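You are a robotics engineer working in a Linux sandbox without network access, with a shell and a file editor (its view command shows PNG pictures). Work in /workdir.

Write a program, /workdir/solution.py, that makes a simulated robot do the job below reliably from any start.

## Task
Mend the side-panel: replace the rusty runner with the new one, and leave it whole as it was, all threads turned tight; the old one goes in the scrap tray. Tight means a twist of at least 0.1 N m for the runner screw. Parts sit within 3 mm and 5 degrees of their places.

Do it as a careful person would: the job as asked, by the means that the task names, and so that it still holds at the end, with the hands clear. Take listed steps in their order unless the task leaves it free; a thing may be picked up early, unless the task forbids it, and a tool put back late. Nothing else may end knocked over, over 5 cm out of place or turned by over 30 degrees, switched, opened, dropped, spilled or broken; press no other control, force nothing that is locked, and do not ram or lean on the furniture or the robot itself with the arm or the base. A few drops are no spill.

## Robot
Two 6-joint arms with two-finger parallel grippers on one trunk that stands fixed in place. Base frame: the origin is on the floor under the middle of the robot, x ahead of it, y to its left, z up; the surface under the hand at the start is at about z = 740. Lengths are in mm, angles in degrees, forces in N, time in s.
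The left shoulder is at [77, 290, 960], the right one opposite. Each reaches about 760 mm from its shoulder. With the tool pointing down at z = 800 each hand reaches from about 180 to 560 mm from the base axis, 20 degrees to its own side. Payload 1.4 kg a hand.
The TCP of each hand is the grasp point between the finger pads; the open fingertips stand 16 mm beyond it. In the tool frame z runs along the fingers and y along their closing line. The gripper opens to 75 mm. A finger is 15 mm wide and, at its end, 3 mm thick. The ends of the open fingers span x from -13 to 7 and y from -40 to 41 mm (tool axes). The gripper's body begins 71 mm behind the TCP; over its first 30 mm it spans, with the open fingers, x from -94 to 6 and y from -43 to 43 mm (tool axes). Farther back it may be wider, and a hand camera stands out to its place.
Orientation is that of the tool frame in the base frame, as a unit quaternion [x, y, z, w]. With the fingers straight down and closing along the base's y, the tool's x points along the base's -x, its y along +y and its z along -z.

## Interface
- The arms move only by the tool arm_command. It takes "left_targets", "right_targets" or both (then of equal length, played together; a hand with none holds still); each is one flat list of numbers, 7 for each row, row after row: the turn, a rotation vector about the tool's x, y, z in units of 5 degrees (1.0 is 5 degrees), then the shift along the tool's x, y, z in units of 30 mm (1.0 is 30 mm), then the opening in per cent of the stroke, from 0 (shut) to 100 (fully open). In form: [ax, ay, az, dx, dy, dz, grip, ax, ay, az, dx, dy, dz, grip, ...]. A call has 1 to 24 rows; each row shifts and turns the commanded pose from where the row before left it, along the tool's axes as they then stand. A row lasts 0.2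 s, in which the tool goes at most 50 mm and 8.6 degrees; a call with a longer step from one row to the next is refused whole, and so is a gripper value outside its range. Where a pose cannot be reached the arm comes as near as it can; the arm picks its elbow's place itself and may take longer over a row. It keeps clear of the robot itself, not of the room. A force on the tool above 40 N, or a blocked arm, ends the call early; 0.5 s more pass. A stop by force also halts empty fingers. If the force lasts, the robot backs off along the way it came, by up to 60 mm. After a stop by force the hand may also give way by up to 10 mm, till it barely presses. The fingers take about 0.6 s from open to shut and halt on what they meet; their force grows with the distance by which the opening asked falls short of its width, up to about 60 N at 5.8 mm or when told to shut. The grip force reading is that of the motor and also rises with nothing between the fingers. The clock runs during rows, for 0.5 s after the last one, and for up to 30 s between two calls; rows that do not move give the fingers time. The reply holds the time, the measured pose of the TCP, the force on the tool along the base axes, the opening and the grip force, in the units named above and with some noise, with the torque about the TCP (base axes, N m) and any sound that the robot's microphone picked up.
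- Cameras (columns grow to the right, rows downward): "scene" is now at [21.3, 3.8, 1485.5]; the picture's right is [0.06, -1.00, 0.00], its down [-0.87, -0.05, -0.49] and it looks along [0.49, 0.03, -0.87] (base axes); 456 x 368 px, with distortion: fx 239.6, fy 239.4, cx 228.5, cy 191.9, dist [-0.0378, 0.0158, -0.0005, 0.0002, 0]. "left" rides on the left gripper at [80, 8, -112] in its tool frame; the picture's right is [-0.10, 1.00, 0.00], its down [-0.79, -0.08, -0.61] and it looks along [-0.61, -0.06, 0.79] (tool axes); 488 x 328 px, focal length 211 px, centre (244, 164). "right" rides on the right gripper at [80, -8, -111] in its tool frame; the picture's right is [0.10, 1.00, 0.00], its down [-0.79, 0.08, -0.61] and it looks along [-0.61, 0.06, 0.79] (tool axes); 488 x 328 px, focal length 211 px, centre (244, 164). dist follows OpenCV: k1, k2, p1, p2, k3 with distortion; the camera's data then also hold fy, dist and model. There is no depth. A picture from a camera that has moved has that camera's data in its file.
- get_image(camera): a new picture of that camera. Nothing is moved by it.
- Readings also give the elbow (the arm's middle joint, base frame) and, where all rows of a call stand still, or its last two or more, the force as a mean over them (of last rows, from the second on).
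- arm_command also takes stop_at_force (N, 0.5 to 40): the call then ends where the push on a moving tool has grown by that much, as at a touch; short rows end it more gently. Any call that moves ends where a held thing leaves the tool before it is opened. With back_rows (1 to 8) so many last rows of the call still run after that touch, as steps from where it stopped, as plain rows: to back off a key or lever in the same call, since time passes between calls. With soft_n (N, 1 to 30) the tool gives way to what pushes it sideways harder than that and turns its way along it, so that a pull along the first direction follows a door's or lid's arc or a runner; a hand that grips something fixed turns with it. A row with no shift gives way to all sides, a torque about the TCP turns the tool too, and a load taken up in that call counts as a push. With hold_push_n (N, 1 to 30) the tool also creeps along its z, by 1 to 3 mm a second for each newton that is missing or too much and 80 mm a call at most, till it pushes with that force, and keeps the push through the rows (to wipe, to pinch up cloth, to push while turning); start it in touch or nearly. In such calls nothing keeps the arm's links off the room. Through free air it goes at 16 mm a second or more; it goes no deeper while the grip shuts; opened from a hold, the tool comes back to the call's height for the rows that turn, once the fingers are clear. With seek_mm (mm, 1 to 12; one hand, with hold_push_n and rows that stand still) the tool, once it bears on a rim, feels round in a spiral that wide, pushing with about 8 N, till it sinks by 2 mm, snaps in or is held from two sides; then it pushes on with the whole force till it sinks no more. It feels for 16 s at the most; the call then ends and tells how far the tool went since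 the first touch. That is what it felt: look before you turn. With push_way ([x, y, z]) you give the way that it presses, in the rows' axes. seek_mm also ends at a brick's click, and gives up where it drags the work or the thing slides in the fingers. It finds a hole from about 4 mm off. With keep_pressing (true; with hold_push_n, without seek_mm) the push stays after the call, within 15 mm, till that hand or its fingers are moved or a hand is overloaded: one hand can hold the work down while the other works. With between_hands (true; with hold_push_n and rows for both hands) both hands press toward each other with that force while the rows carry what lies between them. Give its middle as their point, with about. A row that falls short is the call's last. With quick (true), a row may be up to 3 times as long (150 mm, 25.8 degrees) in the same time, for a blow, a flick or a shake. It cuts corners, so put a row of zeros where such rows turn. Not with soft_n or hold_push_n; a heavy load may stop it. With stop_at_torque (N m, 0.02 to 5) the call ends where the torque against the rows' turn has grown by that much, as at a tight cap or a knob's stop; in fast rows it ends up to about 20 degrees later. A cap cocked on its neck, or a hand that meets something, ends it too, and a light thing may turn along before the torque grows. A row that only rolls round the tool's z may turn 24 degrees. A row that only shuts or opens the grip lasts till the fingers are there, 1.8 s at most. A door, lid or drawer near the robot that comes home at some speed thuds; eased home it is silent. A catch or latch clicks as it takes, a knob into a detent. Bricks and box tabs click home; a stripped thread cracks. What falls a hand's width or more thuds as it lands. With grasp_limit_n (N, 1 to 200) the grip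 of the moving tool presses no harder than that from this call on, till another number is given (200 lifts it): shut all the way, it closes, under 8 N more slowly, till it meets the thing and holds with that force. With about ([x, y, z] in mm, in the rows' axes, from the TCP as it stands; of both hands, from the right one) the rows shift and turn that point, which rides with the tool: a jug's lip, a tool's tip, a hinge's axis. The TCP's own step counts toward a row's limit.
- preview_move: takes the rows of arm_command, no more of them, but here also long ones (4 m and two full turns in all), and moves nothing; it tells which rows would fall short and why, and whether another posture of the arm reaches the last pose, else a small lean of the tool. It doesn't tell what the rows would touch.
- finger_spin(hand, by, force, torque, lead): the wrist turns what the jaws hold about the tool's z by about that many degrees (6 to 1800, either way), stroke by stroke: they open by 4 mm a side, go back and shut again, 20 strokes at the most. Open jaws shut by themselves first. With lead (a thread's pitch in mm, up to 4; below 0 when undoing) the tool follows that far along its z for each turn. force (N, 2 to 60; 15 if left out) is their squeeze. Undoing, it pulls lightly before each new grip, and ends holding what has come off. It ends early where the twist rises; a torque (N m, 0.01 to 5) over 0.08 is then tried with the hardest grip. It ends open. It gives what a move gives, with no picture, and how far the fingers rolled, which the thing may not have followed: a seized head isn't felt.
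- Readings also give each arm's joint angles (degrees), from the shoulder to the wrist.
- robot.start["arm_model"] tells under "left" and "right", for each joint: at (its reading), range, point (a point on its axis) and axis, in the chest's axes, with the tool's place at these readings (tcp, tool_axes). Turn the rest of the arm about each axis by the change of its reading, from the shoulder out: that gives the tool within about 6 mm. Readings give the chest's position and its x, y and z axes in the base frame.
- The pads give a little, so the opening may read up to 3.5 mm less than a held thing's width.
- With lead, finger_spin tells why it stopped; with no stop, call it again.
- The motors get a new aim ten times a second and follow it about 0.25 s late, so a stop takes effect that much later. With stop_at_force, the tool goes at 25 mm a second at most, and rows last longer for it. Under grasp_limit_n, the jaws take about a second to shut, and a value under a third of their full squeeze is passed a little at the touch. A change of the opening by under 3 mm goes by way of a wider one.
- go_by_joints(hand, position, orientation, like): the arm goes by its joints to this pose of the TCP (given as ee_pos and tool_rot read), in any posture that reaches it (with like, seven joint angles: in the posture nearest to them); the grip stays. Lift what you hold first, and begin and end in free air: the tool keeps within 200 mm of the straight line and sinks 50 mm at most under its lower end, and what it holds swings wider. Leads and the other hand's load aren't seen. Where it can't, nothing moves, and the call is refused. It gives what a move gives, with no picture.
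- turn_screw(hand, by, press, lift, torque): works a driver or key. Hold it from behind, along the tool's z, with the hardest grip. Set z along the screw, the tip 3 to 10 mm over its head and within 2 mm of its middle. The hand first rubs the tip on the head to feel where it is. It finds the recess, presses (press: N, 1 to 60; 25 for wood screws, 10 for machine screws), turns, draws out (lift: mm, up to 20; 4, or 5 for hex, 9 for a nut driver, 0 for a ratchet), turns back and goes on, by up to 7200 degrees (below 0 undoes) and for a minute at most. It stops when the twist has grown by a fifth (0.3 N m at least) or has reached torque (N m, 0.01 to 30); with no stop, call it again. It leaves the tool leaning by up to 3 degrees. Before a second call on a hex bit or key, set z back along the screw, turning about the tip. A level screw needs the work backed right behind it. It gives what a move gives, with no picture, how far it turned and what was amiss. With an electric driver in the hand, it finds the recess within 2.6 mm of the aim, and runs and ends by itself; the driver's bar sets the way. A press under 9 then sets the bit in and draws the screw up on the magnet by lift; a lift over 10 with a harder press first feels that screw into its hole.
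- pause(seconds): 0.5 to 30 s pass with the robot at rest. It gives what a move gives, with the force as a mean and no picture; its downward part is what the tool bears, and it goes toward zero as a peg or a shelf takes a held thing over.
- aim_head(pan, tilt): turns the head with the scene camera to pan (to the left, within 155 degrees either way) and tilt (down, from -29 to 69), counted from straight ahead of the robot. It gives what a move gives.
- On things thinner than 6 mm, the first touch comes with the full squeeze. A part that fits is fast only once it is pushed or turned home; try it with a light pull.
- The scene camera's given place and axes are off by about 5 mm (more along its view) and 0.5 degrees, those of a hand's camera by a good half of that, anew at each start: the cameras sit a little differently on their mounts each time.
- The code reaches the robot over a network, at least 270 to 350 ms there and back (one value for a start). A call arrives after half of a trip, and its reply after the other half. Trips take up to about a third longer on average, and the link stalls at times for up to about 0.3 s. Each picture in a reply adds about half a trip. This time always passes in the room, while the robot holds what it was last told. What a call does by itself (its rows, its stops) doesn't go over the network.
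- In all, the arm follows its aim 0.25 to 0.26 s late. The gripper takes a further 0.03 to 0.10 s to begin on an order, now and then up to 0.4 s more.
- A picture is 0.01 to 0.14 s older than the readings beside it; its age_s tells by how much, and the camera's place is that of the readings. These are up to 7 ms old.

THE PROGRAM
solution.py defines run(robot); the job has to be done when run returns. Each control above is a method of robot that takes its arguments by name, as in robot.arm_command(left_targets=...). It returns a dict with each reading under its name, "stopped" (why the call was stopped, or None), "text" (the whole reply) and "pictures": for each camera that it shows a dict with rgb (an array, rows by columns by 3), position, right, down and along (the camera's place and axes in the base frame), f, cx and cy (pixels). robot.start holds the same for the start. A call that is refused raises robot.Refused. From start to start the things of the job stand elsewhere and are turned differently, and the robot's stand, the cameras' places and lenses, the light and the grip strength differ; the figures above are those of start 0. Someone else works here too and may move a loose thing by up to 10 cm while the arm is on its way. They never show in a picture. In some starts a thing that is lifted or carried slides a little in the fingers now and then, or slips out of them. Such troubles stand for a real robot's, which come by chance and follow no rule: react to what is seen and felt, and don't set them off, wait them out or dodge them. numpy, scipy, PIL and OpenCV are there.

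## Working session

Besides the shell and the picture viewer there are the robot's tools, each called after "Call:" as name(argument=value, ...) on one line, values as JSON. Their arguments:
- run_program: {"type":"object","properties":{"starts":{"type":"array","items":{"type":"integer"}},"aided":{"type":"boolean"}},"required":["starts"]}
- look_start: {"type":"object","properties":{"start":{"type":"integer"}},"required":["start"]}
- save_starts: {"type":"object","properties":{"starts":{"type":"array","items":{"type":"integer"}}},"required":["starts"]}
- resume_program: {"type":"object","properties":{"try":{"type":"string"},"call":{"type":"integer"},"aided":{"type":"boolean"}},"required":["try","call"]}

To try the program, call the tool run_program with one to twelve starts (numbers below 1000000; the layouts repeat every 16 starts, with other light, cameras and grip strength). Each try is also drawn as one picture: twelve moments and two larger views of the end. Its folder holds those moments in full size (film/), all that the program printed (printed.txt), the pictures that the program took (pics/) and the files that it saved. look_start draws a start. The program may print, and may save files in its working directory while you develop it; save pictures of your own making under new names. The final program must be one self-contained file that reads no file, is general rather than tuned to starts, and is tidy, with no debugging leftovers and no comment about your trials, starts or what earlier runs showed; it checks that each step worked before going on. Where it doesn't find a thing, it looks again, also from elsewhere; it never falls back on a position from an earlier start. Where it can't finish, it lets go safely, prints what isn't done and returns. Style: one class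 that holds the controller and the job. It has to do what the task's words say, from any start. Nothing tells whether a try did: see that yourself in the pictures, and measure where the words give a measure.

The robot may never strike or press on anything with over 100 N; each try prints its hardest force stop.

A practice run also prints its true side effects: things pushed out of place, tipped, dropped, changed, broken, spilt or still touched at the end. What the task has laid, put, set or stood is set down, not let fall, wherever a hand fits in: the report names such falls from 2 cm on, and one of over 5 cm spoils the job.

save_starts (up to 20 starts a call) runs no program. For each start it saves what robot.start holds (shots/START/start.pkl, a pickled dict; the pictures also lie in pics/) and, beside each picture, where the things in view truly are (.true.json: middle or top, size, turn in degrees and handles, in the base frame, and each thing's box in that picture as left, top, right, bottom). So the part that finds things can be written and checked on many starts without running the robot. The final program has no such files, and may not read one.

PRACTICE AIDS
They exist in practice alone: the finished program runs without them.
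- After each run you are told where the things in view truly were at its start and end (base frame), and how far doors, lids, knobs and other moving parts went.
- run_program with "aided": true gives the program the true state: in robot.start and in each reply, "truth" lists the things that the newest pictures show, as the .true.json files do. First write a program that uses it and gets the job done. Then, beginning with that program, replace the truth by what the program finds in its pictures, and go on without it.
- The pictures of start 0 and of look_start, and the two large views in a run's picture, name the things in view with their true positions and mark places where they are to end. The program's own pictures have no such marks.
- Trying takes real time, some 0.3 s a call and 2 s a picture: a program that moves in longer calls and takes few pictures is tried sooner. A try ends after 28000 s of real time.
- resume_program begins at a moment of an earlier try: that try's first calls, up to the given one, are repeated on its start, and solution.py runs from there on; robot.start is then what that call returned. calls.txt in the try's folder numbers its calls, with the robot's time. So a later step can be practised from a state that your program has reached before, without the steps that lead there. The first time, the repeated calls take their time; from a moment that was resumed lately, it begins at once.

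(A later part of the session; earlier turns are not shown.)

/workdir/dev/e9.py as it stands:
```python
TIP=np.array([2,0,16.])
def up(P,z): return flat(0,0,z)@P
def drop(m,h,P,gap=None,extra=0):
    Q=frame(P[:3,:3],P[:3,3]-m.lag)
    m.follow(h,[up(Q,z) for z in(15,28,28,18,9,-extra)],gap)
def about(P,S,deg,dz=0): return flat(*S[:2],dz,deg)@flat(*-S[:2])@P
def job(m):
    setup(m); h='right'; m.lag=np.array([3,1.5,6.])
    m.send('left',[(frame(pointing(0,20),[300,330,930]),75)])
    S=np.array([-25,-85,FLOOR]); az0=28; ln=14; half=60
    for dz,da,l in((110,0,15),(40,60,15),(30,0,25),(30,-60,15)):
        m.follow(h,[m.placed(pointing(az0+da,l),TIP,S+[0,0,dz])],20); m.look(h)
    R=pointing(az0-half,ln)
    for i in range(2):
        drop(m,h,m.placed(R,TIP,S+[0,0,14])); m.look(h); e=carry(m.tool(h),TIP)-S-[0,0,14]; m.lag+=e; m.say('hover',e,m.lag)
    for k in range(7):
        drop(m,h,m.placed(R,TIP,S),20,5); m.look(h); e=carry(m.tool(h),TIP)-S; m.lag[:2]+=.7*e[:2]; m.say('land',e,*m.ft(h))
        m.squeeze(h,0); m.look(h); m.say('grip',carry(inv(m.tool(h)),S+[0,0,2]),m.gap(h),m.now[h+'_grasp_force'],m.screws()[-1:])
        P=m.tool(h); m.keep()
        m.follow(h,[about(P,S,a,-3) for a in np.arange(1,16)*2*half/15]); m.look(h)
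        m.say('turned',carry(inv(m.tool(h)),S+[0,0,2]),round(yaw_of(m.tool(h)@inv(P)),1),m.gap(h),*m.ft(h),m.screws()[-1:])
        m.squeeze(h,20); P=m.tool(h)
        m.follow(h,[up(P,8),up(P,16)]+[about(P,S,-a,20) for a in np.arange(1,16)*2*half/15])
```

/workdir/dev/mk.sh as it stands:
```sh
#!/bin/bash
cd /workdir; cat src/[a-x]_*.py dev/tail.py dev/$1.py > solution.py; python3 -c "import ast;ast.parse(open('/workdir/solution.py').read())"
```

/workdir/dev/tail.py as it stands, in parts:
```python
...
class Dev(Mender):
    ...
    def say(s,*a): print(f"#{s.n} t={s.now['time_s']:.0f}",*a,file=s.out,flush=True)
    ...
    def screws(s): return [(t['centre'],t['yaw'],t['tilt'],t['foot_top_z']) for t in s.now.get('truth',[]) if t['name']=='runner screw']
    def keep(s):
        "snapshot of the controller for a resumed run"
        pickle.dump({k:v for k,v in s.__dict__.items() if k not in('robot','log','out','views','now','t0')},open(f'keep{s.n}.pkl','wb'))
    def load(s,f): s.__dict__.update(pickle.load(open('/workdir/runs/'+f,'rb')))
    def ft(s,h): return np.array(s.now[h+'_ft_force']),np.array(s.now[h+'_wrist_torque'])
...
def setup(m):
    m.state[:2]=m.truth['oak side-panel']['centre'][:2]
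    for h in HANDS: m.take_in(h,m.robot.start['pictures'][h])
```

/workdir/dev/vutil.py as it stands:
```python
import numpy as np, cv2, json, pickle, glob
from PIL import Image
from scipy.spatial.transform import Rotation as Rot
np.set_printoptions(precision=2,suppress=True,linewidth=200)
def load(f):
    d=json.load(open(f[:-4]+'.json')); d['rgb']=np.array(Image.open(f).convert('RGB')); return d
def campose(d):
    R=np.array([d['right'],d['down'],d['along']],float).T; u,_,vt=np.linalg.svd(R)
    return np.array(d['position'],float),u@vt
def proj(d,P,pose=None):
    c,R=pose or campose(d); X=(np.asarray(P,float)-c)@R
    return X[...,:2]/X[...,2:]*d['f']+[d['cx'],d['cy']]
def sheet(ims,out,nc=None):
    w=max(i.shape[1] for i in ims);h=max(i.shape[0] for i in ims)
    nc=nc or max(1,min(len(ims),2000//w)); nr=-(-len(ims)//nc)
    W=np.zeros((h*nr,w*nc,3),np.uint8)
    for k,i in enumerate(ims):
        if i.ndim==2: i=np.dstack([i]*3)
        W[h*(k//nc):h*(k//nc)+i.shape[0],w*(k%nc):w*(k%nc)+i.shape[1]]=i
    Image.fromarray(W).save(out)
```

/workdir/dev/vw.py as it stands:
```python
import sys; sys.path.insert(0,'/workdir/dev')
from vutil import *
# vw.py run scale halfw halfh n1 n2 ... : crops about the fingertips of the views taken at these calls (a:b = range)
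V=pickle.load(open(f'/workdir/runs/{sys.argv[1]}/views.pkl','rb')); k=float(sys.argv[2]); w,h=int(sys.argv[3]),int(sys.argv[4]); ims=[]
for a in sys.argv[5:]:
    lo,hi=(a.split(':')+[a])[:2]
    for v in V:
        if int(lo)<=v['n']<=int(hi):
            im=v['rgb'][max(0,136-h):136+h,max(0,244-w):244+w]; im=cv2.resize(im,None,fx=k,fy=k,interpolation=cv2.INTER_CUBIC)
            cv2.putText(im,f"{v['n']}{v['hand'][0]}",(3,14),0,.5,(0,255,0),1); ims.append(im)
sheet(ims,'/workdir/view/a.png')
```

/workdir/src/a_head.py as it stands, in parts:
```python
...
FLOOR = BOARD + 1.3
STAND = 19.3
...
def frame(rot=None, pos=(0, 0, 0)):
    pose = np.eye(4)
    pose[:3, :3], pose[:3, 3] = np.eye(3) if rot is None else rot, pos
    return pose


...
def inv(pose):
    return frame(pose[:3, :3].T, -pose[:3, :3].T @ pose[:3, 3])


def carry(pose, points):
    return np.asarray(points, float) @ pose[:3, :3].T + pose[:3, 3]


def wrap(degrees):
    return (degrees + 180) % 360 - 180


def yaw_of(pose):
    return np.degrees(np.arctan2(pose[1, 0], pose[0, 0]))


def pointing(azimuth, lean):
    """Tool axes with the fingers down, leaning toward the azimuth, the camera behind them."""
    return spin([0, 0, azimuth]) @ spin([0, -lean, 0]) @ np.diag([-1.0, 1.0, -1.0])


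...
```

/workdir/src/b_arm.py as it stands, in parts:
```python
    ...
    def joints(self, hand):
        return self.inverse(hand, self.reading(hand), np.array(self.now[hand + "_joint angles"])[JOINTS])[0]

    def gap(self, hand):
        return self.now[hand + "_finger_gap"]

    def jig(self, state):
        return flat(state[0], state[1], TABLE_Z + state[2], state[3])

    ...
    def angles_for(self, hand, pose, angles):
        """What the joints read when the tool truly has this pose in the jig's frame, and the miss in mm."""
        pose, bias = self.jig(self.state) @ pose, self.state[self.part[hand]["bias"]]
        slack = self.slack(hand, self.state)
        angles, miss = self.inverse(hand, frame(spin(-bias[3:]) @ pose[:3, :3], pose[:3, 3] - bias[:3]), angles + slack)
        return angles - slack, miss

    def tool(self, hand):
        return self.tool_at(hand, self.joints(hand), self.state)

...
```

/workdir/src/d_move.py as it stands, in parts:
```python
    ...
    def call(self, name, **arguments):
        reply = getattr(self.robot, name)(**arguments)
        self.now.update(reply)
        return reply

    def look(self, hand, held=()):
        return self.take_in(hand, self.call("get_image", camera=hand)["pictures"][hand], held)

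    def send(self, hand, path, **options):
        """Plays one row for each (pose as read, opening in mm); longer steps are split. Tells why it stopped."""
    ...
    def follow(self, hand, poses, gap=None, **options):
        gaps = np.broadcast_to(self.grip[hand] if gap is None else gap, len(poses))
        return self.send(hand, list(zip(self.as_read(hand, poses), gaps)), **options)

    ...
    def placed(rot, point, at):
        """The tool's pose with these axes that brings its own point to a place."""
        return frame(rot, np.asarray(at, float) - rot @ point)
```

View /workdir/view/a.png

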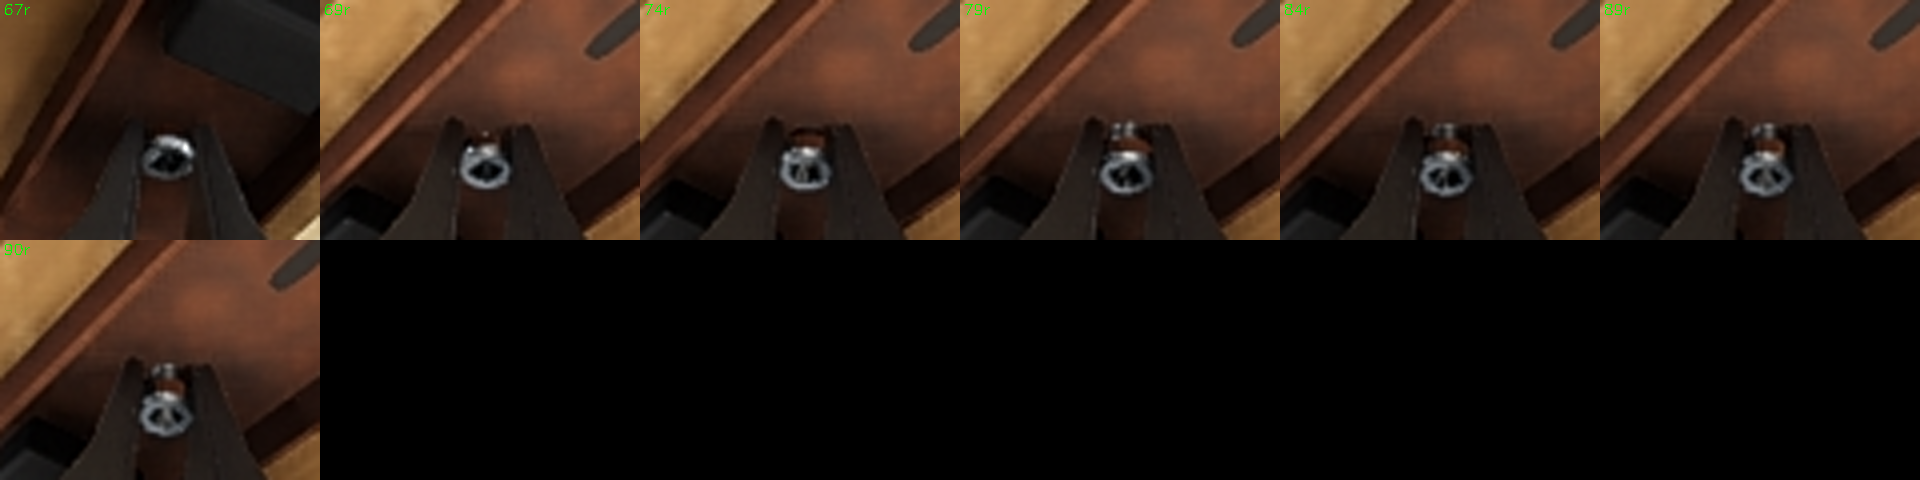

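```bash
cd /workdir; python3 - <<'EOF'
s=open('dev/e9.py').read()
open('dev/e11.py','w').write(s[:s.index('def job')]+'''def job(m):
    m.load('012_start0/keep89.pkl'); h='right'; S=np.array([-25,-85,FLOOR]); P=m.tool(h)
    def rep(t): m.say(t,carry(m.tool(h),TIP),round(yaw_of(m.tool(h)@inv(P)),1),m.gap(h),*m.ft(h),m.screws()[-1:],[l for l in m.now['text'].splitlines() if 'ound' in l])
    for a in range(0,90,15):
        m.follow(h,[about(P,S,a+d,-3) for d in(8,15)]); rep('turn')
    P=m.tool(h); m.look(h); scr=carry(inv(m.tool(h)),[-25,-85,24]); m.say('tip in tool',scr)
    for z in(4,8,12,16,24,34):
        m.follow(h,[up(P,z)]); rep('lift')
    m.look(h); m.keep()
    m.follow(h,[m.placed(pointing(55,20),scr,[-25,30,70])]); m.look(h); rep('mid')
    H=np.array([-35,224.9,STAND]); R=pointing(58,34); m.say(m.angles_for(h,m.placed(R,scr,H),m.joints(h)))
    m.follow(h,[m.placed(R,scr,H+[0,0,50])]); m.look(h); rep('stand'); m.keep()
''')
EOF
dev/mk.sh e11
```

```text
(no output)
```

Call:
resume_program(try="012_start0", call=89, aided=true)

```text
start 0: the program ran to its end; ended at 250 s after 18 calls; force stops 0; side effects: runner screw is still touched; picture: runs/013_start0/film.png
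truly, at the start (base frame, mm): runner middle [450.0, -258.0, 746.0], turned 176.0 degrees; runner screw middle [415.0, 85.0, 765.0], turned -90.0 degrees; runner screw middle [415.0, -10.0, 765.0], turned -90.0 degrees; runner screw middle [415.0, -105.0, 765.0], turned -90.0 degrees; rusty runner middle [415.0, -20.0, 773.0], turned -90.0 degrees; scrap tray top [433.0, 336.0, 744.0], turned 6.0 degrees; oak side-panel middle [440.0, -20.0, 766.0], turned -90.0 degrees; scrap tray middle [433.0, 336.0, 754.0], turned 6.0 degrees; electric cross screwdriver middle [591.0, -21.0, 899.0], turned -111.0 degrees; cross screwdriver middle [394.0, -402.0, 755.0], turned -34.0 degrees; tool block middle [590.0, -21.0, 775.0], turned -111.0 degrees
truly, at the end (base frame, mm): runner middle [450.0, -258.0, 746.0], turned 176.0 degrees; runner screw middle [415.0, 85.0, 765.0], turned -90.0 degrees; runner screw middle [415.0, -10.0, 765.0], turned -90.0 degrees; runner screw middle [403.0, 199.0, 819.0], turned 69.0 degrees; rusty runner middle [415.0, -20.0, 773.0], turned -90.0 degrees; scrap tray top [433.0, 336.0, 744.0], turned 6.0 degrees; scrap tray middle [433.0, 336.0, 754.0], turned 6.0 degrees; oak side-panel middle [440.0, -20.0, 766.0], turned -90.0 degrees; electric cross screwdriver shaft middle [590.0, -21.0, 795.0], turned to -0.0 degrees (shut 0.0, open 360.0); tool block middle [590.0, -21.0, 775.0], turned -111.0 degrees; electric cross screwdriver middle [591.0, -21.0, 899.0], turned -111.0 degrees; leaflet middle [722.0, 334.0, 873.0], turned -84.0 degrees
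truly, parts that move: electric cross screwdriver shaft turns from 0 (shut) to 360 (open) degrees: -0 at the start, -0 to -0 on the way, -0 at the end; way bar (green end pushed in: it drives in; red: o slides from -5 (shut) to 5 (open) mm: -5 at the start, -5 to -5 on the way, -5 at the end
real s 48
```

```bash
cd /workdir; cat runs/013_start0/out.txt; python3 dev/vw.py 013_start0 4 60 45 10:170
```

```text
#90 t=229 turn [-25.95 -84.73  32.57] 13.9 9.5 [0.9 1.9 3.1] [-0.12  0.13 -0.15] [([415.0, -105.0, 771.0], 41.0, 0, [764.0, 779.0])] []
#91 t=231 turn [-26.98 -84.73  32.48] 27.9 9.4 [0.1 0.3 3.2] [ 0.01 -0.01 -0.33] [([415.0, -105.0, 771.0], 41.0, 0, [764.0, 779.0])] []
#92 t=232 turn [-26.69 -84.65  32.5 ] 43.1 9.5 [0.  0.6 4. ] [-0.03  0.05 -0.16] [([415.0, -105.0, 771.0], 41.0, 0, [764.0, 779.0])] []
#93 t=233 turn [-25.07 -85.27  32.16] 57.6 9.5 [-0.7  0.7  3.1] [ 0.05 -0.06 -0.27] [([415.0, -105.0, 771.0], 41.0, 0, [764.0, 779.0])] []
#94 t=234 turn [-24.09 -84.27  31.96] 73.4 9.4 [1.7 1.4 3.7] [-0.04  0.09 -0.22] [([415.0, -105.0, 771.0], 41.0, 0, [764.0, 779.0])] []
#95 t=236 turn [-24.61 -84.93  32.38] 87.5 9.4 [0.9 2.5 2.8] [ 0.02 -0.03 -0.35] [([415.0, -105.0, 771.0], 41.0, 0, [764.0, 779.0])] []
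#96 t=236 tip in tool [ 4.94  0.66 23.75]
#97 t=238 lift [-23.82 -85.02  32.07] 0.5 9.4 [ 0.4  1.2 -0.8] [-0.04 -0.01  0.06] [([415.0, -105.0, 771.0], 41.0, 0, [764.0, 779.0])] []
#98 t=239 lift [-24.31 -85.12  32.87] 0.2 9.4 [ 0.8  0.6 -0.9] [ 0.04 -0.04 -0.01] [([415.0, -105.0, 772.0], 41.0, 0, [765.0, 780.0])] []
#99 t=240 lift [-25.   -85.82  36.71] 0.2 9.4 [-0.1 -0.6 -1. ] [ 0.01 -0.02  0.  ] [([414.0, -106.0, 776.0], 41.0, 0, [769.0, 784.0])] []
#100 t=241 lift [-28.6  -87.72  39.73] 0.2 9.4 [ 0.   0.2 -0.6] [ 0.03 -0.01  0.01] [([410.0, -108.0, 779.0], 41.0, 1, [772.0, 787.0])] []
#101 t=242 lift [-27.9  -87.79  48.2 ] 0.2 9.4 [-1.5 -0.2 -0.6] [ 0.   -0.02 -0.03] [([411.0, -108.0, 787.0], 41.0, 1, [780.0, 795.0])] []
#102 t=244 lift [-28.51 -87.83  57.78] 0.2 9.4 [ 0.3 -0.1 -1.7] [ 0.02 -0.03  0.01] [([410.0, -108.0, 797.0], 41.0, 1, [789.0, 805.0])] []
#105 t=246 mid [-23.36  26.27  80.25] 22.8 9.4 [-3.1 -1.6 -0.4] [-0.01 -0.02  0.  ] [([415.0, 6.0, 819.0], 64.0, 7, [811.0, 827.0])] []
#105 t=246 (array([53.37, 70.99, 42.37, 37.82, 86.89, -2.56]), np.float64(0.000282409802172189))
#107 t=249 stand [-32.83 223.54  86.4 ] 25.1 9.4 [-1.1 -2.1  0.6] [-0.01  0.01  0.02] [([405.0, 202.0, 825.0], 69.0, 22, [815.0, 834.0])] []
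```

View /workdir/view/a.png

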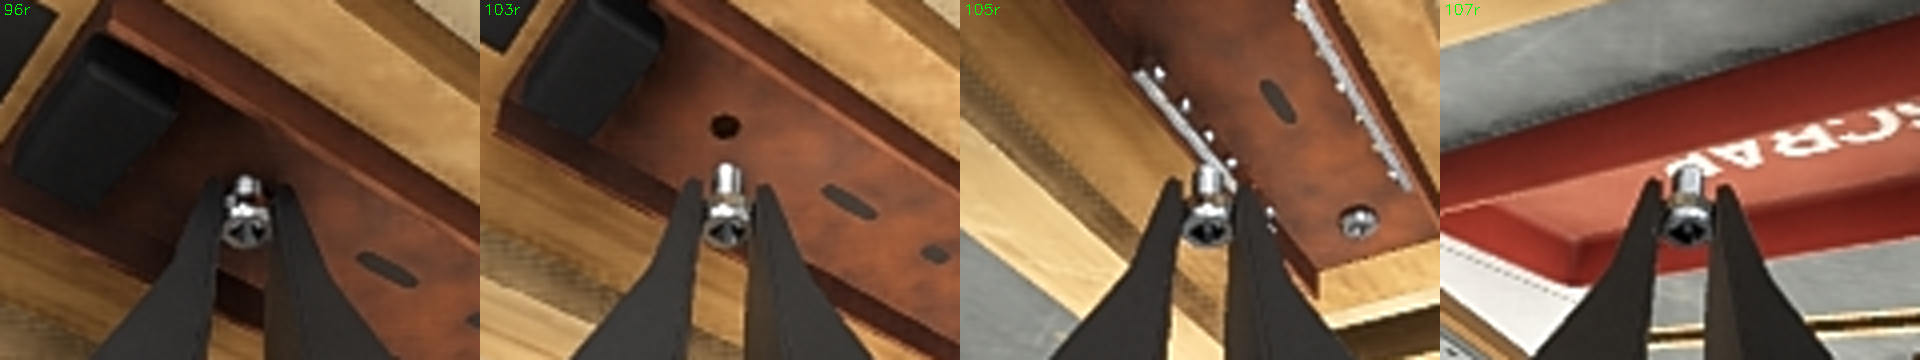

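```bash
cd /workdir; python3 - <<'EOF'
s=open('dev/e9.py').read()
open('dev/e12.py','w').write(s[:s.index('def job')]+'''def job(m):
    m.load('013_start0/keep103.pkl'); h='right'; S=np.array([-25,-85,FLOOR]); R=m.tool(h)[:3,:3]; scr=np.array([4.94,0.66,23.75]); m.heads.pop((-25.,-85.))
    for i in range(2):
        drop(m,h,m.placed(R,scr,S+[0,0,6])); m.look(h); e=carry(m.tool(h),scr)-S-[0,0,6]; m.lag+=e; m.say('hover',e,m.lag)
    for k,o in enumerate([(0,0),(1,0),(0,1),(-1,0),(0,-1),(2,0),(0,2),(-2,0),(0,-2),(3,0),(0,3),(0,0),(.7,.7),(-.7,-.7)]):
        drop(m,h,m.placed(R,scr,S+[*o,0]),0,8); m.look(h); e=carry(m.tool(h),scr)-S
        m.say(o,e,m.ft(h)[0],m.gap(h),m.screws()[-1:]); m.keep()
        if m.gap(h)<5: break
''')
EOF
dev/mk.sh e12
```

```text
(no output)
```

Call:
resume_program(try="013_start0", call=103, aided=true)

```text
start 0: the program ran to its end; ended at 297 s after 32 calls; force stops 2, the hardest at 40 N; side effects: runner screw is still touched; picture: runs/014_start0/film.png
truly, at the start (base frame, mm): runner middle [450.0, -258.0, 746.0], turned 176.0 degrees; runner screw middle [415.0, 85.0, 765.0], turned -90.0 degrees; runner screw middle [415.0, -10.0, 765.0], turned -90.0 degrees; runner screw middle [415.0, -105.0, 765.0], turned -90.0 degrees; rusty runner middle [415.0, -20.0, 773.0], turned -90.0 degrees; scrap tray top [433.0, 336.0, 744.0], turned 6.0 degrees; oak side-panel middle [440.0, -20.0, 766.0], turned -90.0 degrees; scrap tray middle [433.0, 336.0, 754.0], turned 6.0 degrees; electric cross screwdriver middle [591.0, -21.0, 899.0], turned -111.0 degrees; cross screwdriver middle [394.0, -402.0, 755.0], turned -34.0 degrees; tool block middle [590.0, -21.0, 775.0], turned -111.0 degrees
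truly, at the end (base frame, mm): runner middle [450.0, -258.0, 746.0], turned 176.0 degrees; runner screw middle [415.0, 85.0, 765.0], turned -90.0 degrees; runner screw middle [415.0, -10.0, 765.0], turned -90.0 degrees; runner screw middle [414.0, -101.0, 776.0], turned 42.0 degrees; rusty runner middle [415.0, -20.0, 773.0], turned -90.0 degrees; scrap tray top [433.0, 336.0, 744.0], turned 6.0 degrees; oak side-panel middle [440.0, -20.0, 766.0], turned -90.0 degrees; electric cross screwdriver shaft middle [590.0, -21.0, 795.0], turned to -0.0 degrees (shut 0.0, open 360.0); tool block middle [590.0, -21.0, 775.0], turned -111.0 degrees; way bar (green end pushed in: it drives in; red: o middle [595.0, -23.0, 848.0], slid to -5.0 (shut -5.0, open 5.0); scrap tray middle [433.0, 336.0, 754.0], turned 6.0 degrees; electric cross screwdriver middle [591.0, -21.0, 899.0], turned -111.0 degrees; cross screwdriver middle [394.0, -402.0, 755.0], turned -34.0 degrees; leaflet middle [722.0, 334.0, 873.0], turned -84.0 degrees
truly, parts that move: electric cross screwdriver shaft turns from 0 (shut) to 360 (open) degrees: -0 at the start, -0 to -0 on the way, -0 at the end; way bar (green end pushed in: it drives in; red: o slides from -5 (shut) to 5 (open) mm: -5 at the start, -5 to -5 on the way, -5 at the end
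real s 121
```

```bash
cd /workdir; cat runs/014_start0/out.txt; python3 dev/vw.py 014_start0 6 26 24 10:170
```

```text
#105 t=246 hover [ 0.83 -3.5  -1.01] [3.18 2.08 6.51]
#107 t=250 hover [ 1.29 -2.97  0.58] [ 4.46 -0.9   7.08]
#109 t=253 (0, 0) [ 2.21 -0.74  0.45] [-2.  -0.7  8. ] 9.4 [([418.0, -106.0, 776.0], 41.0, 0, [769.0, 784.0])]
#111 t=256 (1, 0) [ 3.25 -0.07  0.46] [ 0.  -1.4  8.9] 9.4 [([419.0, -106.0, 776.0], 41.0, 0, [769.0, 784.0])]
#113 t=260 (0, 1) [1.63 1.47 0.39] [-1.3 -1.5  8. ] 9.4 [([417.0, -104.0, 776.0], 42.0, 0, [769.0, 784.0])]
#115 t=263 (-1, 0) [-0.08  0.29 -4.83] [-0.3 -0.4  3. ] 9.4 [([415.0, -105.0, 771.0], 42.0, 0, [764.0, 779.0])]
#117 t=266 (0, -1) [1.   0.72 0.31] [ 0.4 -0.7  6.9] 9.4 [([416.0, -105.0, 776.0], 42.0, 1, [769.0, 784.0])]
#119 t=270 (2, 0) [2.97 1.82 0.34] [-0.9 -0.7  7.8] 9.4 [([418.0, -103.0, 776.0], 42.0, 1, [769.0, 784.0])]
#121 t=273 (0, 2) [1.85 1.5  0.43] [-1.4 -1.1  7.3] 9.4 [([417.0, -104.0, 776.0], 42.0, 1, [769.0, 784.0])]
#122 t=276 STOPPED stopped in row 6 (right hand): the force on the tool passed its limit at 40 N (the readings are from after the stop); the commanded pose is now the measured one
#123 t=276 (-2, 0) [-0.56  0.01 -4.61] [-0.4 -0.5  3.2] 9.4 [([415.0, -105.0, 772.0], 42.0, 0, [764.0, 779.0])]
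#125 t=280 (0, -2) [1.04 1.15 0.33] [-1.3 -1.2  7.8] 9.4 [([416.0, -104.0, 776.0], 42.0, 1, [769.0, 784.0])]
#127 t=283 (3, 0) [3.17 2.36 0.22] [-1.4 -0.3  7.8] 9.4 [([418.0, -103.0, 776.0], 42.0, 0, [769.0, 784.0])]
#129 t=286 (0, 3) [0.5  6.22 0.29] [-1.3 -1.9  6.5] 9.4 [([416.0, -99.0, 776.0], 42.0, 1, [769.0, 784.0])]
#131 t=289 (0, 0) [-0.27  5.53  0.06] [-1.1 -0.6  6.6] 9.4 [([415.0, -100.0, 776.0], 42.0, 1, [769.0, 784.0])]
#133 t=293 (0.7, 0.7) [-0.37  5.46  0.16] [-1.6 -1.1  8.1] 9.4 [([415.0, -100.0, 776.0], 42.0, 0, [769.0, 784.0])]
#134 t=296 STOPPED stopped in row 6 (right hand): the force on the tool passed its limit at 40 N (the readings are from after the stop); the commanded pose is now the measured one
#135 t=296 (-0.7, -0.7) [-1.61  4.26  0.13] [-0.3 -0.5  1. ] 9.4 [([414.0, -101.0, 776.0], 42.0, 0, [769.0, 784.0])]
```

View /workdir/view/a.png

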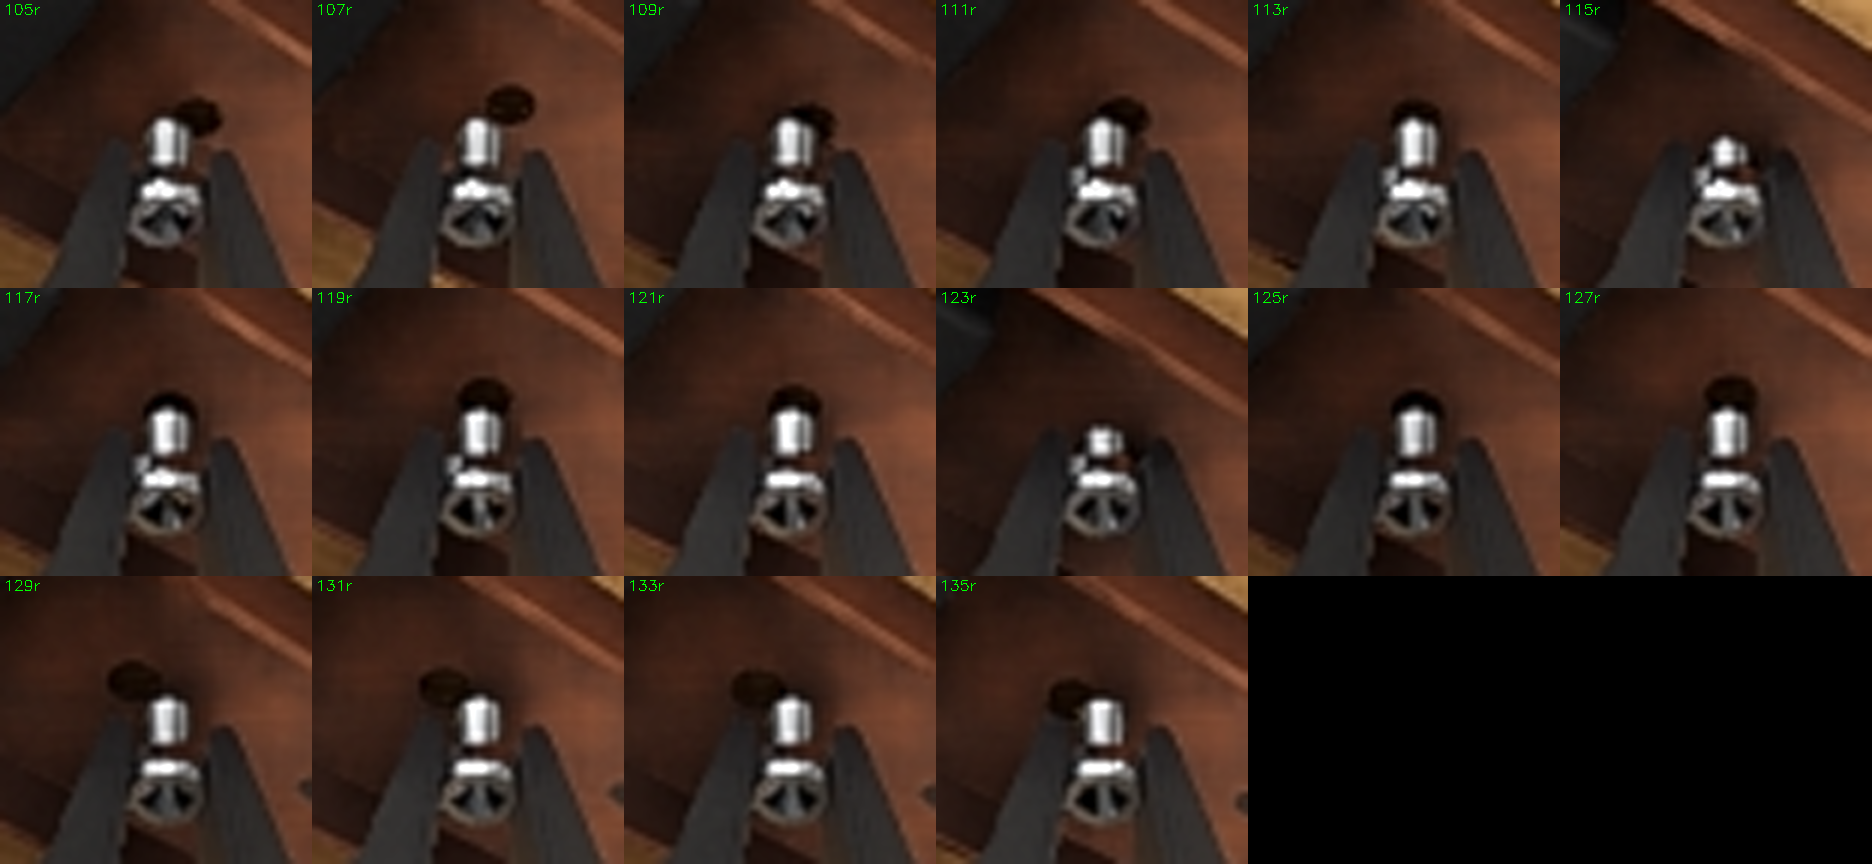

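```bash
cd /workdir; cat > dev/e13.py <<'EOF'
def job(m):
    setup(m)
    for h,s in(('left',1),('right',-1)): m.send(h,[(frame(pointing(s*25,10),[230,s*420,960]),75)])
    m.call('get_image',camera='scene'); m.look('left'); m.look('right')
    J=inv(m.jig(m.state)); r=m.truth['runner']; t=m.truth['scrap tray']
    az=wrap(r['yaw']); az=az if abs(az)<100 else wrap(az+180); ln=30 if r['centre'][0]>550 else 15
    for z in(130,60):
        m.follow('right',[frame(pointing(az,ln),carry(J,[*r['centre'][:2],740+z]))]); m.look('right')
    m.follow('left',[frame(pointing(t['yaw'],20),carry(J,[*t['centre'][:2],740+110]))]); m.look('left')
EOF
dev/mk.sh e13
```

```text
(no output)
```

Call:
run_program(starts=[18,20,22,23,24,25,26,29,30,31], aided=true)

```text
start 18: the program ran to its end; ended at 16 s after 11 calls; force stops 0; side effects: none; picture: runs/015_start18/film.png
truly, at the start (base frame, mm): runner middle [608.0, -246.0, 746.0], turned -180.0 degrees; rusty runner middle [465.0, -20.0, 773.0], turned -90.0 degrees; scrap tray top [473.0, 354.0, 744.0], turned 6.0 degrees; oak side-panel middle [490.0, -20.0, 766.0], turned -90.0 degrees; scrap tray middle [473.0, 354.0, 754.0], turned 6.0 degrees; cross screwdriver middle [573.0, -349.0, 755.0], turned 16.0 degrees; electric cross screwdriver middle [671.0, -23.0, 899.0], turned -70.0 degrees; electric cross screwdriver shaft middle [671.0, -23.0, 795.0], turned to -0.0 degrees (shut 0.0, open 360.0)
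truly, at the end (base frame, mm): runner middle [608.0, -246.0, 746.0], turned -180.0 degrees; rusty runner middle [465.0, -20.0, 773.0], turned -90.0 degrees; scrap tray top [473.0, 354.0, 744.0], turned 6.0 degrees; scrap tray middle [473.0, 354.0, 754.0], turned 6.0 degrees; cross screwdriver middle [573.0, -349.0, 755.0], turned 16.0 degrees; electric cross screwdriver shaft middle [671.0, -23.0, 795.0], turned to -0.0 degrees (shut 0.0, open 360.0); tool block middle [670.0, -24.0, 775.0], turned -70.0 degrees; way bar (green end pushed in: it drives in; red: o middle [676.0, -22.0, 848.0], slid to -5.0 (shut -5.0, open 5.0); electric cross screwdriver middle [671.0, -23.0, 899.0], turned -70.0 degrees; oak side-panel middle [490.0, -20.0, 766.0], turned -90.0 degrees; leaflet middle [853.0, 225.0, 873.0], turned -88.0 degrees
truly, parts that move: electric cross screwdriver shaft turns from 0 (shut) to 360 (open) degrees: -0 at the start, -0 to -0 on the way, -0 at the end; way bar (green end pushed in: it drives in; red: o slides from -5 (shut) to 5 (open) mm: -5 at the start, -5 to -5 on the way, -5 at the end
real s 25

start 20: the program ran to its end; ended at 16 s after 11 calls; force stops 0; side effects: none; picture: runs/015_start20/film.png
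truly, at the start (base frame, mm): runner middle [479.0, -202.0, 746.0], turned -17.0 degrees; runner screw middle [415.0, 135.0, 765.0], turned -90.0 degrees; runner screw middle [415.0, 40.0, 765.0], turned -90.0 degrees; runner screw middle [415.0, -55.0, 765.0], turned -90.0 degrees; rusty runner middle [415.0, 30.0, 773.0], turned -90.0 degrees; scrap tray top [413.0, 412.0, 744.0], turned 26.0 degrees; oak side-panel middle [440.0, 30.0, 766.0], turned -90.0 degrees; electric cross screwdriver middle [607.0, -5.0, 899.0], turned -75.0 degrees; scrap tray middle [413.0, 412.0, 754.0], turned 26.0 degrees; electric cross screwdriver shaft middle [606.0, -6.0, 795.0], turned to -0.0 degrees (shut 0.0, open 360.0); cross screwdriver middle [511.0, -323.0, 755.0], turned -6.0 degrees; tool block middle [606.0, -6.0, 775.0], turned -75.0 degrees; leaflet middle [724.0, 394.0, 873.0], turned -84.0 degrees
truly, at the end (base frame, mm): runner middle [479.0, -202.0, 746.0], turned -17.0 degrees; rusty runner middle [415.0, 30.0, 773.0], turned -90.0 degrees; scrap tray top [413.0, 412.0, 744.0], turned 26.0 degrees; scrap tray middle [413.0, 412.0, 754.0], turned 26.0 degrees; cross screwdriver middle [511.0, -323.0, 755.0], turned -6.0 degrees; electric cross screwdriver shaft middle [606.0, -6.0, 795.0], turned to -0.0 degrees (shut 0.0, open 360.0); tool block middle [606.0, -6.0, 775.0], turned -75.0 degrees; oak side-panel middle [440.0, 30.0, 766.0], turned -90.0 degrees; electric cross screwdriver middle [607.0, -5.0, 899.0], turned -75.0 degrees; leaflet middle [724.0, 394.0, 873.0], turned -84.0 degrees; right side arm middle [409.0, 842.0, 765.0], turned 28.0 degrees
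truly, parts that move: electric cross screwdriver shaft turns from 0 (shut) to 360 (open) degrees: -0 at the start, -0 to -0 on the way, -0 at the end; way bar (green end pushed in: it drives in; red: o slides from -5 (shut) to 5 (open) mm: -5 at the start, -5 to -5 on the way, -5 at the end
real s 26

start 22: the program ran to its end; ended at 17 s after 11 calls; force stops 0; side effects: none; picture: runs/015_start22/film.png
truly, at the start (base frame, mm): runner middle [462.0, -306.0, 746.0], turned 7.0 degrees; rusty runner middle [465.0, -70.0, 773.0], turned -90.0 degrees; scrap tray top [520.0, 283.0, 744.0], turned -22.0 degrees; oak side-panel middle [490.0, -70.0, 766.0], turned -90.0 degrees; scrap tray middle [520.0, 283.0, 754.0], turned -22.0 degrees; cross screwdriver middle [609.0, -418.0, 755.0], turned -2.0 degrees; electric cross screwdriver middle [658.0, -118.0, 899.0], turned -76.0 degrees
truly, at the end (base frame, mm): runner middle [462.0, -306.0, 746.0], turned 7.0 degrees; runner screw middle [465.0, 35.0, 765.0], turned -90.0 degrees; runner screw middle [465.0, -155.0, 765.0], turned -90.0 degrees; rusty runner middle [465.0, -70.0, 773.0], turned -90.0 degrees; scrap tray top [520.0, 283.0, 744.0], turned -22.0 degrees; scrap tray middle [520.0, 283.0, 754.0], turned -22.0 degrees; cross screwdriver middle [609.0, -418.0, 755.0], turned -2.0 degrees; oak side-panel middle [490.0, -70.0, 766.0], turned -90.0 degrees; electric cross screwdriver shaft middle [657.0, -118.0, 795.0], turned to -0.0 degrees (shut 0.0, open 360.0); tool block middle [657.0, -118.0, 775.0], turned -76.0 degrees; way bar (green end pushed in: it drives in; red: o middle [662.0, -117.0, 848.0], slid to -5.0 (shut -5.0, open 5.0); electric cross screwdriver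 middle [658.0, -118.0, 899.0], turned -76.0 degrees; leaflet middle [862.0, 78.0, 873.0], turned -89.0 degrees
truly, parts that move: electric cross screwdriver shaft turns from 0 (shut) to 360 (open) degrees: -0 at the start, -0 to -0 on the way, -0 at the end; way bar (green end pushed in: it drives in; red: o slides from -5 (shut) to 5 (open) mm: -5 at the start, -5 to -5 on the way, -5 at the end
real s 26

start 23: the program ran to its end; ended at 16 s after 11 calls; force stops 0; side effects: none; picture: runs/015_start23/film.png
truly, at the start (base frame, mm): runner middle [494.0, -149.0, 746.0], turned -5.0 degrees; runner screw middle [415.0, 185.0, 765.0], turned -90.0 degrees; runner screw middle [415.0, 90.0, 765.0], turned -90.0 degrees; runner screw middle [415.0, -5.0, 765.0], turned -90.0 degrees; rusty runner middle [415.0, 80.0, 773.0], turned -90.0 degrees; scrap tray top [439.0, 456.0, 744.0], turned 8.0 degrees; cross screwdriver middle [372.0, -262.0, 755.0], turned 2.0 degrees; oak side-panel middle [440.0, 80.0, 766.0], turned -90.0 degrees; electric cross screwdriver middle [587.0, -6.0, 899.0], turned -108.0 degrees; scrap tray middle [439.0, 456.0, 754.0], turned 8.0 degrees; way bar (green end pushed in: it drives in; red: o middle [592.0, -8.0, 848.0], slid to -5.0 (shut -5.0, open 5.0); electric cross screwdriver shaft middle [587.0, -6.0, 795.0], turned to -0.0 degrees (shut 0.0, open 360.0); tool block middle [586.0, -6.0, 775.0], turned -108.0 degrees
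truly, at the end (base frame, mm): runner middle [494.0, -149.0, 746.0], turned -5.0 degrees; rusty runner middle [415.0, 80.0, 773.0], turned -90.0 degrees; scrap tray top [439.0, 456.0, 744.0], turned 8.0 degrees; scrap tray middle [439.0, 456.0, 754.0], turned 8.0 degrees; electric cross screwdriver shaft middle [587.0, -6.0, 795.0], turned to -0.0 degrees (shut 0.0, open 360.0); tool block middle [586.0, -6.0, 775.0], turned -108.0 degrees; way bar (green end pushed in: it drives in; red: o middle [592.0, -8.0, 848.0], slid to -5.0 (shut -5.0, open 5.0); cross screwdriver middle [372.0, -262.0, 755.0], turned 2.0 degrees; electric cross screwdriver middle [587.0, -6.0, 899.0], turned -108.0 degrees; oak side-panel middle [440.0, 80.0, 766.0], turned -90.0 degrees; leaflet middle [747.0, 399.0, 873.0], turned -98.0 degrees
truly, parts that move: way bar (green end pushed in: it drives in; red: o slides from -5 (shut) to 5 (open) mm: -5 at the start, -5 to -5 on the way, -5 at the end; electric cross screwdriver shaft turns from 0 (shut) to 360 (open) degrees: -0 at the start, -0 to -0 on the way, -0 at the end
real s 27

start 24: the program ran to its end; ended at 18 s after 11 calls; force stops 0; side effects: none; picture: runs/015_start24/film.png
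truly, at the start (base frame, mm): runner middle [303.0, -37.0, 746.0], turned 87.0 degrees; runner screw middle [415.0, 135.0, 765.0], turned -90.0 degrees; runner screw middle [415.0, 40.0, 765.0], turned -90.0 degrees; runner screw middle [415.0, -55.0, 765.0], turned -90.0 degrees; rusty runner middle [415.0, 30.0, 773.0], turned -90.0 degrees; scrap tray top [451.0, 409.0, 744.0], turned 19.0 degrees; scrap tray middle [451.0, 409.0, 754.0], turned 19.0 degrees; cross screwdriver middle [525.0, -336.0, 755.0], turned -17.0 degrees; oak side-panel middle [440.0, 30.0, 766.0], turned -90.0 degrees; leaflet middle [759.0, 362.0, 873.0], turned -79.0 degrees; electric cross screwdriver middle [664.0, -33.0, 899.0], turned -128.0 degrees
truly, at the end (base frame, mm): runner middle [303.0, -37.0, 746.0], turned 87.0 degrees; runner screw middle [415.0, 40.0, 765.0], turned -90.0 degrees; runner screw middle [415.0, -55.0, 765.0], turned -90.0 degrees; rusty runner middle [415.0, 30.0, 773.0], turned -90.0 degrees; scrap tray top [451.0, 409.0, 744.0], turned 19.0 degrees; scrap tray middle [451.0, 409.0, 754.0], turned 19.0 degrees; oak side-panel middle [440.0, 30.0, 766.0], turned -90.0 degrees; leaflet middle [759.0, 362.0, 873.0], turned -79.0 degrees; tool block middle [664.0, -32.0, 775.0], turned -128.0 degrees; electric cross screwdriver middle [664.0, -33.0, 899.0], turned -128.0 degrees; right side arm middle [409.0, 842.0, 765.0], turned 28.0 degrees
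real s 28

start 25: the program ran to its end; ended at 16 s after 11 calls; force stops 0; side effects: none; picture: runs/015_start25/film.png
truly, at the start (base frame, mm): runner middle [467.0, -252.0, 746.0], turned -159.0 degrees; rusty runner middle [415.0, -20.0, 773.0], turned -90.0 degrees; scrap tray top [406.0, 292.0, 744.0], turned 4.0 degrees; oak side-panel middle [440.0, -20.0, 766.0], turned -90.0 degrees; cross screwdriver middle [484.0, -363.0, 755.0], turned 6.0 degrees; scrap tray middle [406.0, 292.0, 754.0], turned 4.0 degrees; electric cross screwdriver middle [592.0, -61.0, 899.0], turned -55.0 degrees; tool block middle [591.0, -62.0, 775.0], turned -55.0 degrees
truly, at the end (base frame, mm): runner middle [467.0, -252.0, 746.0], turned -159.0 degrees; runner screw middle [415.0, 85.0, 765.0], turned -90.0 degrees; runner screw middle [415.0, -105.0, 765.0], turned -90.0 degrees; rusty runner middle [415.0, -20.0, 773.0], turned -90.0 degrees; scrap tray top [406.0, 292.0, 744.0], turned 4.0 degrees; scrap tray middle [406.0, 292.0, 754.0], turned 4.0 degrees; cross screwdriver middle [484.0, -363.0, 755.0], turned 6.0 degrees; electric cross screwdriver shaft middle [592.0, -62.0, 795.0], turned to -0.0 degrees (shut 0.0, open 360.0); tool block middle [591.0, -62.0, 775.0], turned -55.0 degrees; oak side-panel middle [440.0, -20.0, 766.0], turned -90.0 degrees; way bar (green end pushed in: it drives in; red: o middle [596.0, -59.0, 848.0], slid to -5.0 (shut -5.0, open 5.0); electric cross screwdriver middle [592.0, -61.0, 899.0], turned -55.0 degrees; leaflet middle [732.0, 245.0, 873.0], turned -98.0 degrees
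truly, parts that move: electric cross screwdriver shaft turns from 0 (shut) to 360 (open) degrees: -0 at the start, -0 to -0 on the way, -0 at the end; way bar (green end pushed in: it drives in; red: o slides from -5 (shut) to 5 (open) mm: -5 at the start, -5 to -5 on the way, -5 at the end
real s 26

start 26: the program ran to its end; ended at 16 s after 11 calls; force stops 0; side effects: none; picture: runs/015_start26/film.png
truly, at the start (base frame, mm): runner middle [537.0, -171.0, 746.0], turned -4.0 degrees; rusty runner middle [515.0, 80.0, 773.0], turned -90.0 degrees; scrap tray top [519.0, 415.0, 744.0], turned 23.0 degrees; oak side-panel middle [540.0, 80.0, 766.0], turned -90.0 degrees; scrap tray middle [519.0, 415.0, 754.0], turned 23.0 degrees; electric cross screwdriver middle [666.0, -66.0, 899.0], turned -99.0 degrees; cross screwdriver middle [531.0, -293.0, 755.0], turned 7.0 degrees
truly, at the end (base frame, mm): runner middle [537.0, -171.0, 746.0], turned -4.0 degrees; runner screw middle [515.0, -5.0, 765.0], turned -90.0 degrees; rusty runner middle [515.0, 80.0, 773.0], turned -90.0 degrees; scrap tray top [519.0, 415.0, 744.0], turned 23.0 degrees; scrap tray middle [519.0, 415.0, 754.0], turned 23.0 degrees; cross screwdriver middle [531.0, -293.0, 755.0], turned 7.0 degrees; tool block middle [665.0, -66.0, 775.0], turned -100.0 degrees; electric cross screwdriver middle [666.0, -66.0, 899.0], turned -99.0 degrees; oak side-panel middle [540.0, 80.0, 766.0], turned -90.0 degrees; leaflet middle [849.0, 426.0, 873.0], turned -79.0 degrees
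truly, parts that move: electric cross screwdriver shaft turns from 0 (shut) to 360 (open) degrees: -0 at the start, -0 to -0 on the way, -0 at the end
real s 26

start 29: the program ran to its end; ended at 18 s after 11 calls; force stops 0; side effects: none; picture: runs/015_start29/film.png
truly, at the start (base frame, mm): runner middle [611.0, -330.0, 746.0], turned -4.0 degrees; rusty runner middle [515.0, -70.0, 773.0], turned -90.0 degrees; scrap tray top [522.0, 280.0, 744.0], turned 7.0 degrees; scrap tray middle [522.0, 280.0, 754.0], turned 7.0 degrees; oak side-panel middle [540.0, -70.0, 766.0], turned -90.0 degrees; electric cross screwdriver middle [700.0, -147.0, 899.0], turned -112.0 degrees; cross screwdriver middle [547.0, -458.0, 755.0], turned -35.0 degrees
truly, at the end (base frame, mm): runner middle [611.0, -330.0, 746.0], turned -4.0 degrees; rusty runner middle [515.0, -70.0, 773.0], turned -90.0 degrees; scrap tray top [522.0, 280.0, 744.0], turned 7.0 degrees; scrap tray middle [522.0, 280.0, 754.0], turned 7.0 degrees; cross screwdriver middle [547.0, -458.0, 755.0], turned -35.0 degrees; electric cross screwdriver shaft middle [699.0, -147.0, 795.0], turned to -0.0 degrees (shut 0.0, open 360.0); tool block middle [699.0, -147.0, 775.0], turned -112.0 degrees; way bar (green end pushed in: it drives in; red: o middle [704.0, -149.0, 848.0], slid to -5.0 (shut -5.0, open 5.0); electric cross screwdriver middle [700.0, -147.0, 899.0], turned -112.0 degrees; oak side-panel middle [540.0, -70.0, 766.0], turned -90.0 degrees; leaflet middle [843.0, 169.0, 873.0], turned -77.0 degrees
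truly, parts that move: way bar (green end pushed in: it drives in; red: o slides from -5 (shut) to 5 (open) mm: -5 at the start, -5 to -5 on the way, -5 at the end; electric cross screwdriver shaft turns from 0 (shut) to 360 (open) degrees: -0 at the start, -0 to -0 on the way, -0 at the end
real s 31

start 30: the program ran to its end; ended at 16 s after 11 calls; force stops 0; side effects: none; picture: runs/015_start30/film.png
truly, at the start (base frame, mm): runner middle [611.0, -316.0, 746.0], turned 169.0 degrees; rusty runner middle [465.0, -70.0, 773.0], turned -90.0 degrees; scrap tray top [510.0, 277.0, 744.0], turned 1.0 degrees; oak side-panel middle [490.0, -70.0, 766.0], turned -90.0 degrees; cross screwdriver middle [513.0, -445.0, 755.0], turned 0.0 degrees; scrap tray middle [510.0, 277.0, 754.0], turned 1.0 degrees; electric cross screwdriver middle [662.0, -62.0, 899.0], turned -71.0 degrees
truly, at the end (base frame, mm): runner middle [611.0, -316.0, 746.0], turned 169.0 degrees; rusty runner middle [465.0, -70.0, 773.0], turned -90.0 degrees; scrap tray top [510.0, 277.0, 744.0], turned 1.0 degrees; scrap tray middle [510.0, 277.0, 754.0], turned 1.0 degrees; cross screwdriver middle [513.0, -445.0, 755.0], turned 0.0 degrees; electric cross screwdriver shaft middle [662.0, -63.0, 795.0], turned to -0.0 degrees (shut 0.0, open 360.0); tool block middle [661.0, -63.0, 775.0], turned -71.0 degrees; way bar (green end pushed in: it drives in; red: o middle [667.0, -61.0, 848.0], slid to -5.0 (shut -5.0, open 5.0); leaflet middle [788.0, 296.0, 873.0], turned -93.0 degrees; electric cross screwdriver middle [662.0, -62.0, 899.0], turned -71.0 degrees; oak side-panel middle [490.0, -70.0, 766.0], turned -90.0 degrees
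truly, parts that move: way bar (green end pushed in: it drives in; red: o slides from -5 (shut) to 5 (open) mm: -5 at the start, -5 to -5 on the way, -5 at the end; electric cross screwdriver shaft turns from 0 (shut) to 360 (open) degrees: -0 at the start, -0 to -0 on the way, -0 at the end
real s 27

start 31: the program ran to its end; ended at 17 s after 11 calls; force stops 0; side effects: none; picture: runs/015_start31/film.png
truly, at the start (base frame, mm): runner middle [451.0, -337.0, 746.0], turned -10.0 degrees; rusty runner middle [415.0, -120.0, 773.0], turned -90.0 degrees; scrap tray top [424.0, 207.0, 744.0], turned -4.0 degrees; scrap tray middle [424.0, 207.0, 754.0], turned -4.0 degrees; oak side-panel middle [440.0, -120.0, 766.0], turned -90.0 degrees; cross screwdriver middle [393.0, -464.0, 755.0], turned 9.0 degrees; electric cross screwdriver middle [639.0, -100.0, 899.0], turned -58.0 degrees; tool block middle [638.0, -101.0, 775.0], turned -58.0 degrees
truly, at the end (base frame, mm): runner middle [451.0, -337.0, 746.0], turned -10.0 degrees; runner screw middle [415.0, -15.0, 765.0], turned -90.0 degrees; runner screw middle [415.0, -205.0, 765.0], turned -90.0 degrees; rusty runner middle [415.0, -120.0, 773.0], turned -90.0 degrees; scrap tray top [424.0, 207.0, 744.0], turned -4.0 degrees; scrap tray middle [424.0, 207.0, 754.0], turned -4.0 degrees; cross screwdriver middle [393.0, -464.0, 755.0], turned 9.0 degrees; oak side-panel middle [440.0, -120.0, 766.0], turned -90.0 degrees; electric cross screwdriver shaft middle [638.0, -100.0, 795.0], turned to -0.0 degrees (shut 0.0, open 360.0); tool block middle [638.0, -101.0, 775.0], turned -58.0 degrees; way bar (green end pushed in: it drives in; red: o middle [643.0, -98.0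, 848.0], slid to -5.0 (shut -5.0, open 5.0); electric cross screwdriver middle [639.0, -100.0, 899.0], turned -58.0 degrees; leaflet middle [756.0, 213.0, 873.0], turned -92.0 degrees
truly, parts that move: way bar (green end pushed in: it drives in; red: o slides from -5 (shut) to 5 (open) mm: -5 at the start, -5 to -5 on the way, -5 at the end; electric cross screwdriver shaft turns from 0 (shut) to 360 (open) degrees: -0 at the start, -0 to -0 on the way, -0 at the end
real s 27
```

```bash
cd /workdir; ls runs | tail -11; cat runs/015_*/out.txt
```

```text
014_start0
015_start18
015_start20
015_start22
015_start23
015_start24
015_start25
015_start26
015_start29
015_start30
015_start31
#7 t=10 look r 0/1 w2 False [-1.9 -1.7 -3. ]
#5 t=5 look r 19/24 w2 False [-0.5  1.  -1.4]
#7 t=10 look r 0/1 w2 False [0. 0. 0.]
#9 t=12 look r 0/1 w2 False [ 2.3 -4.6 -3.7]
```

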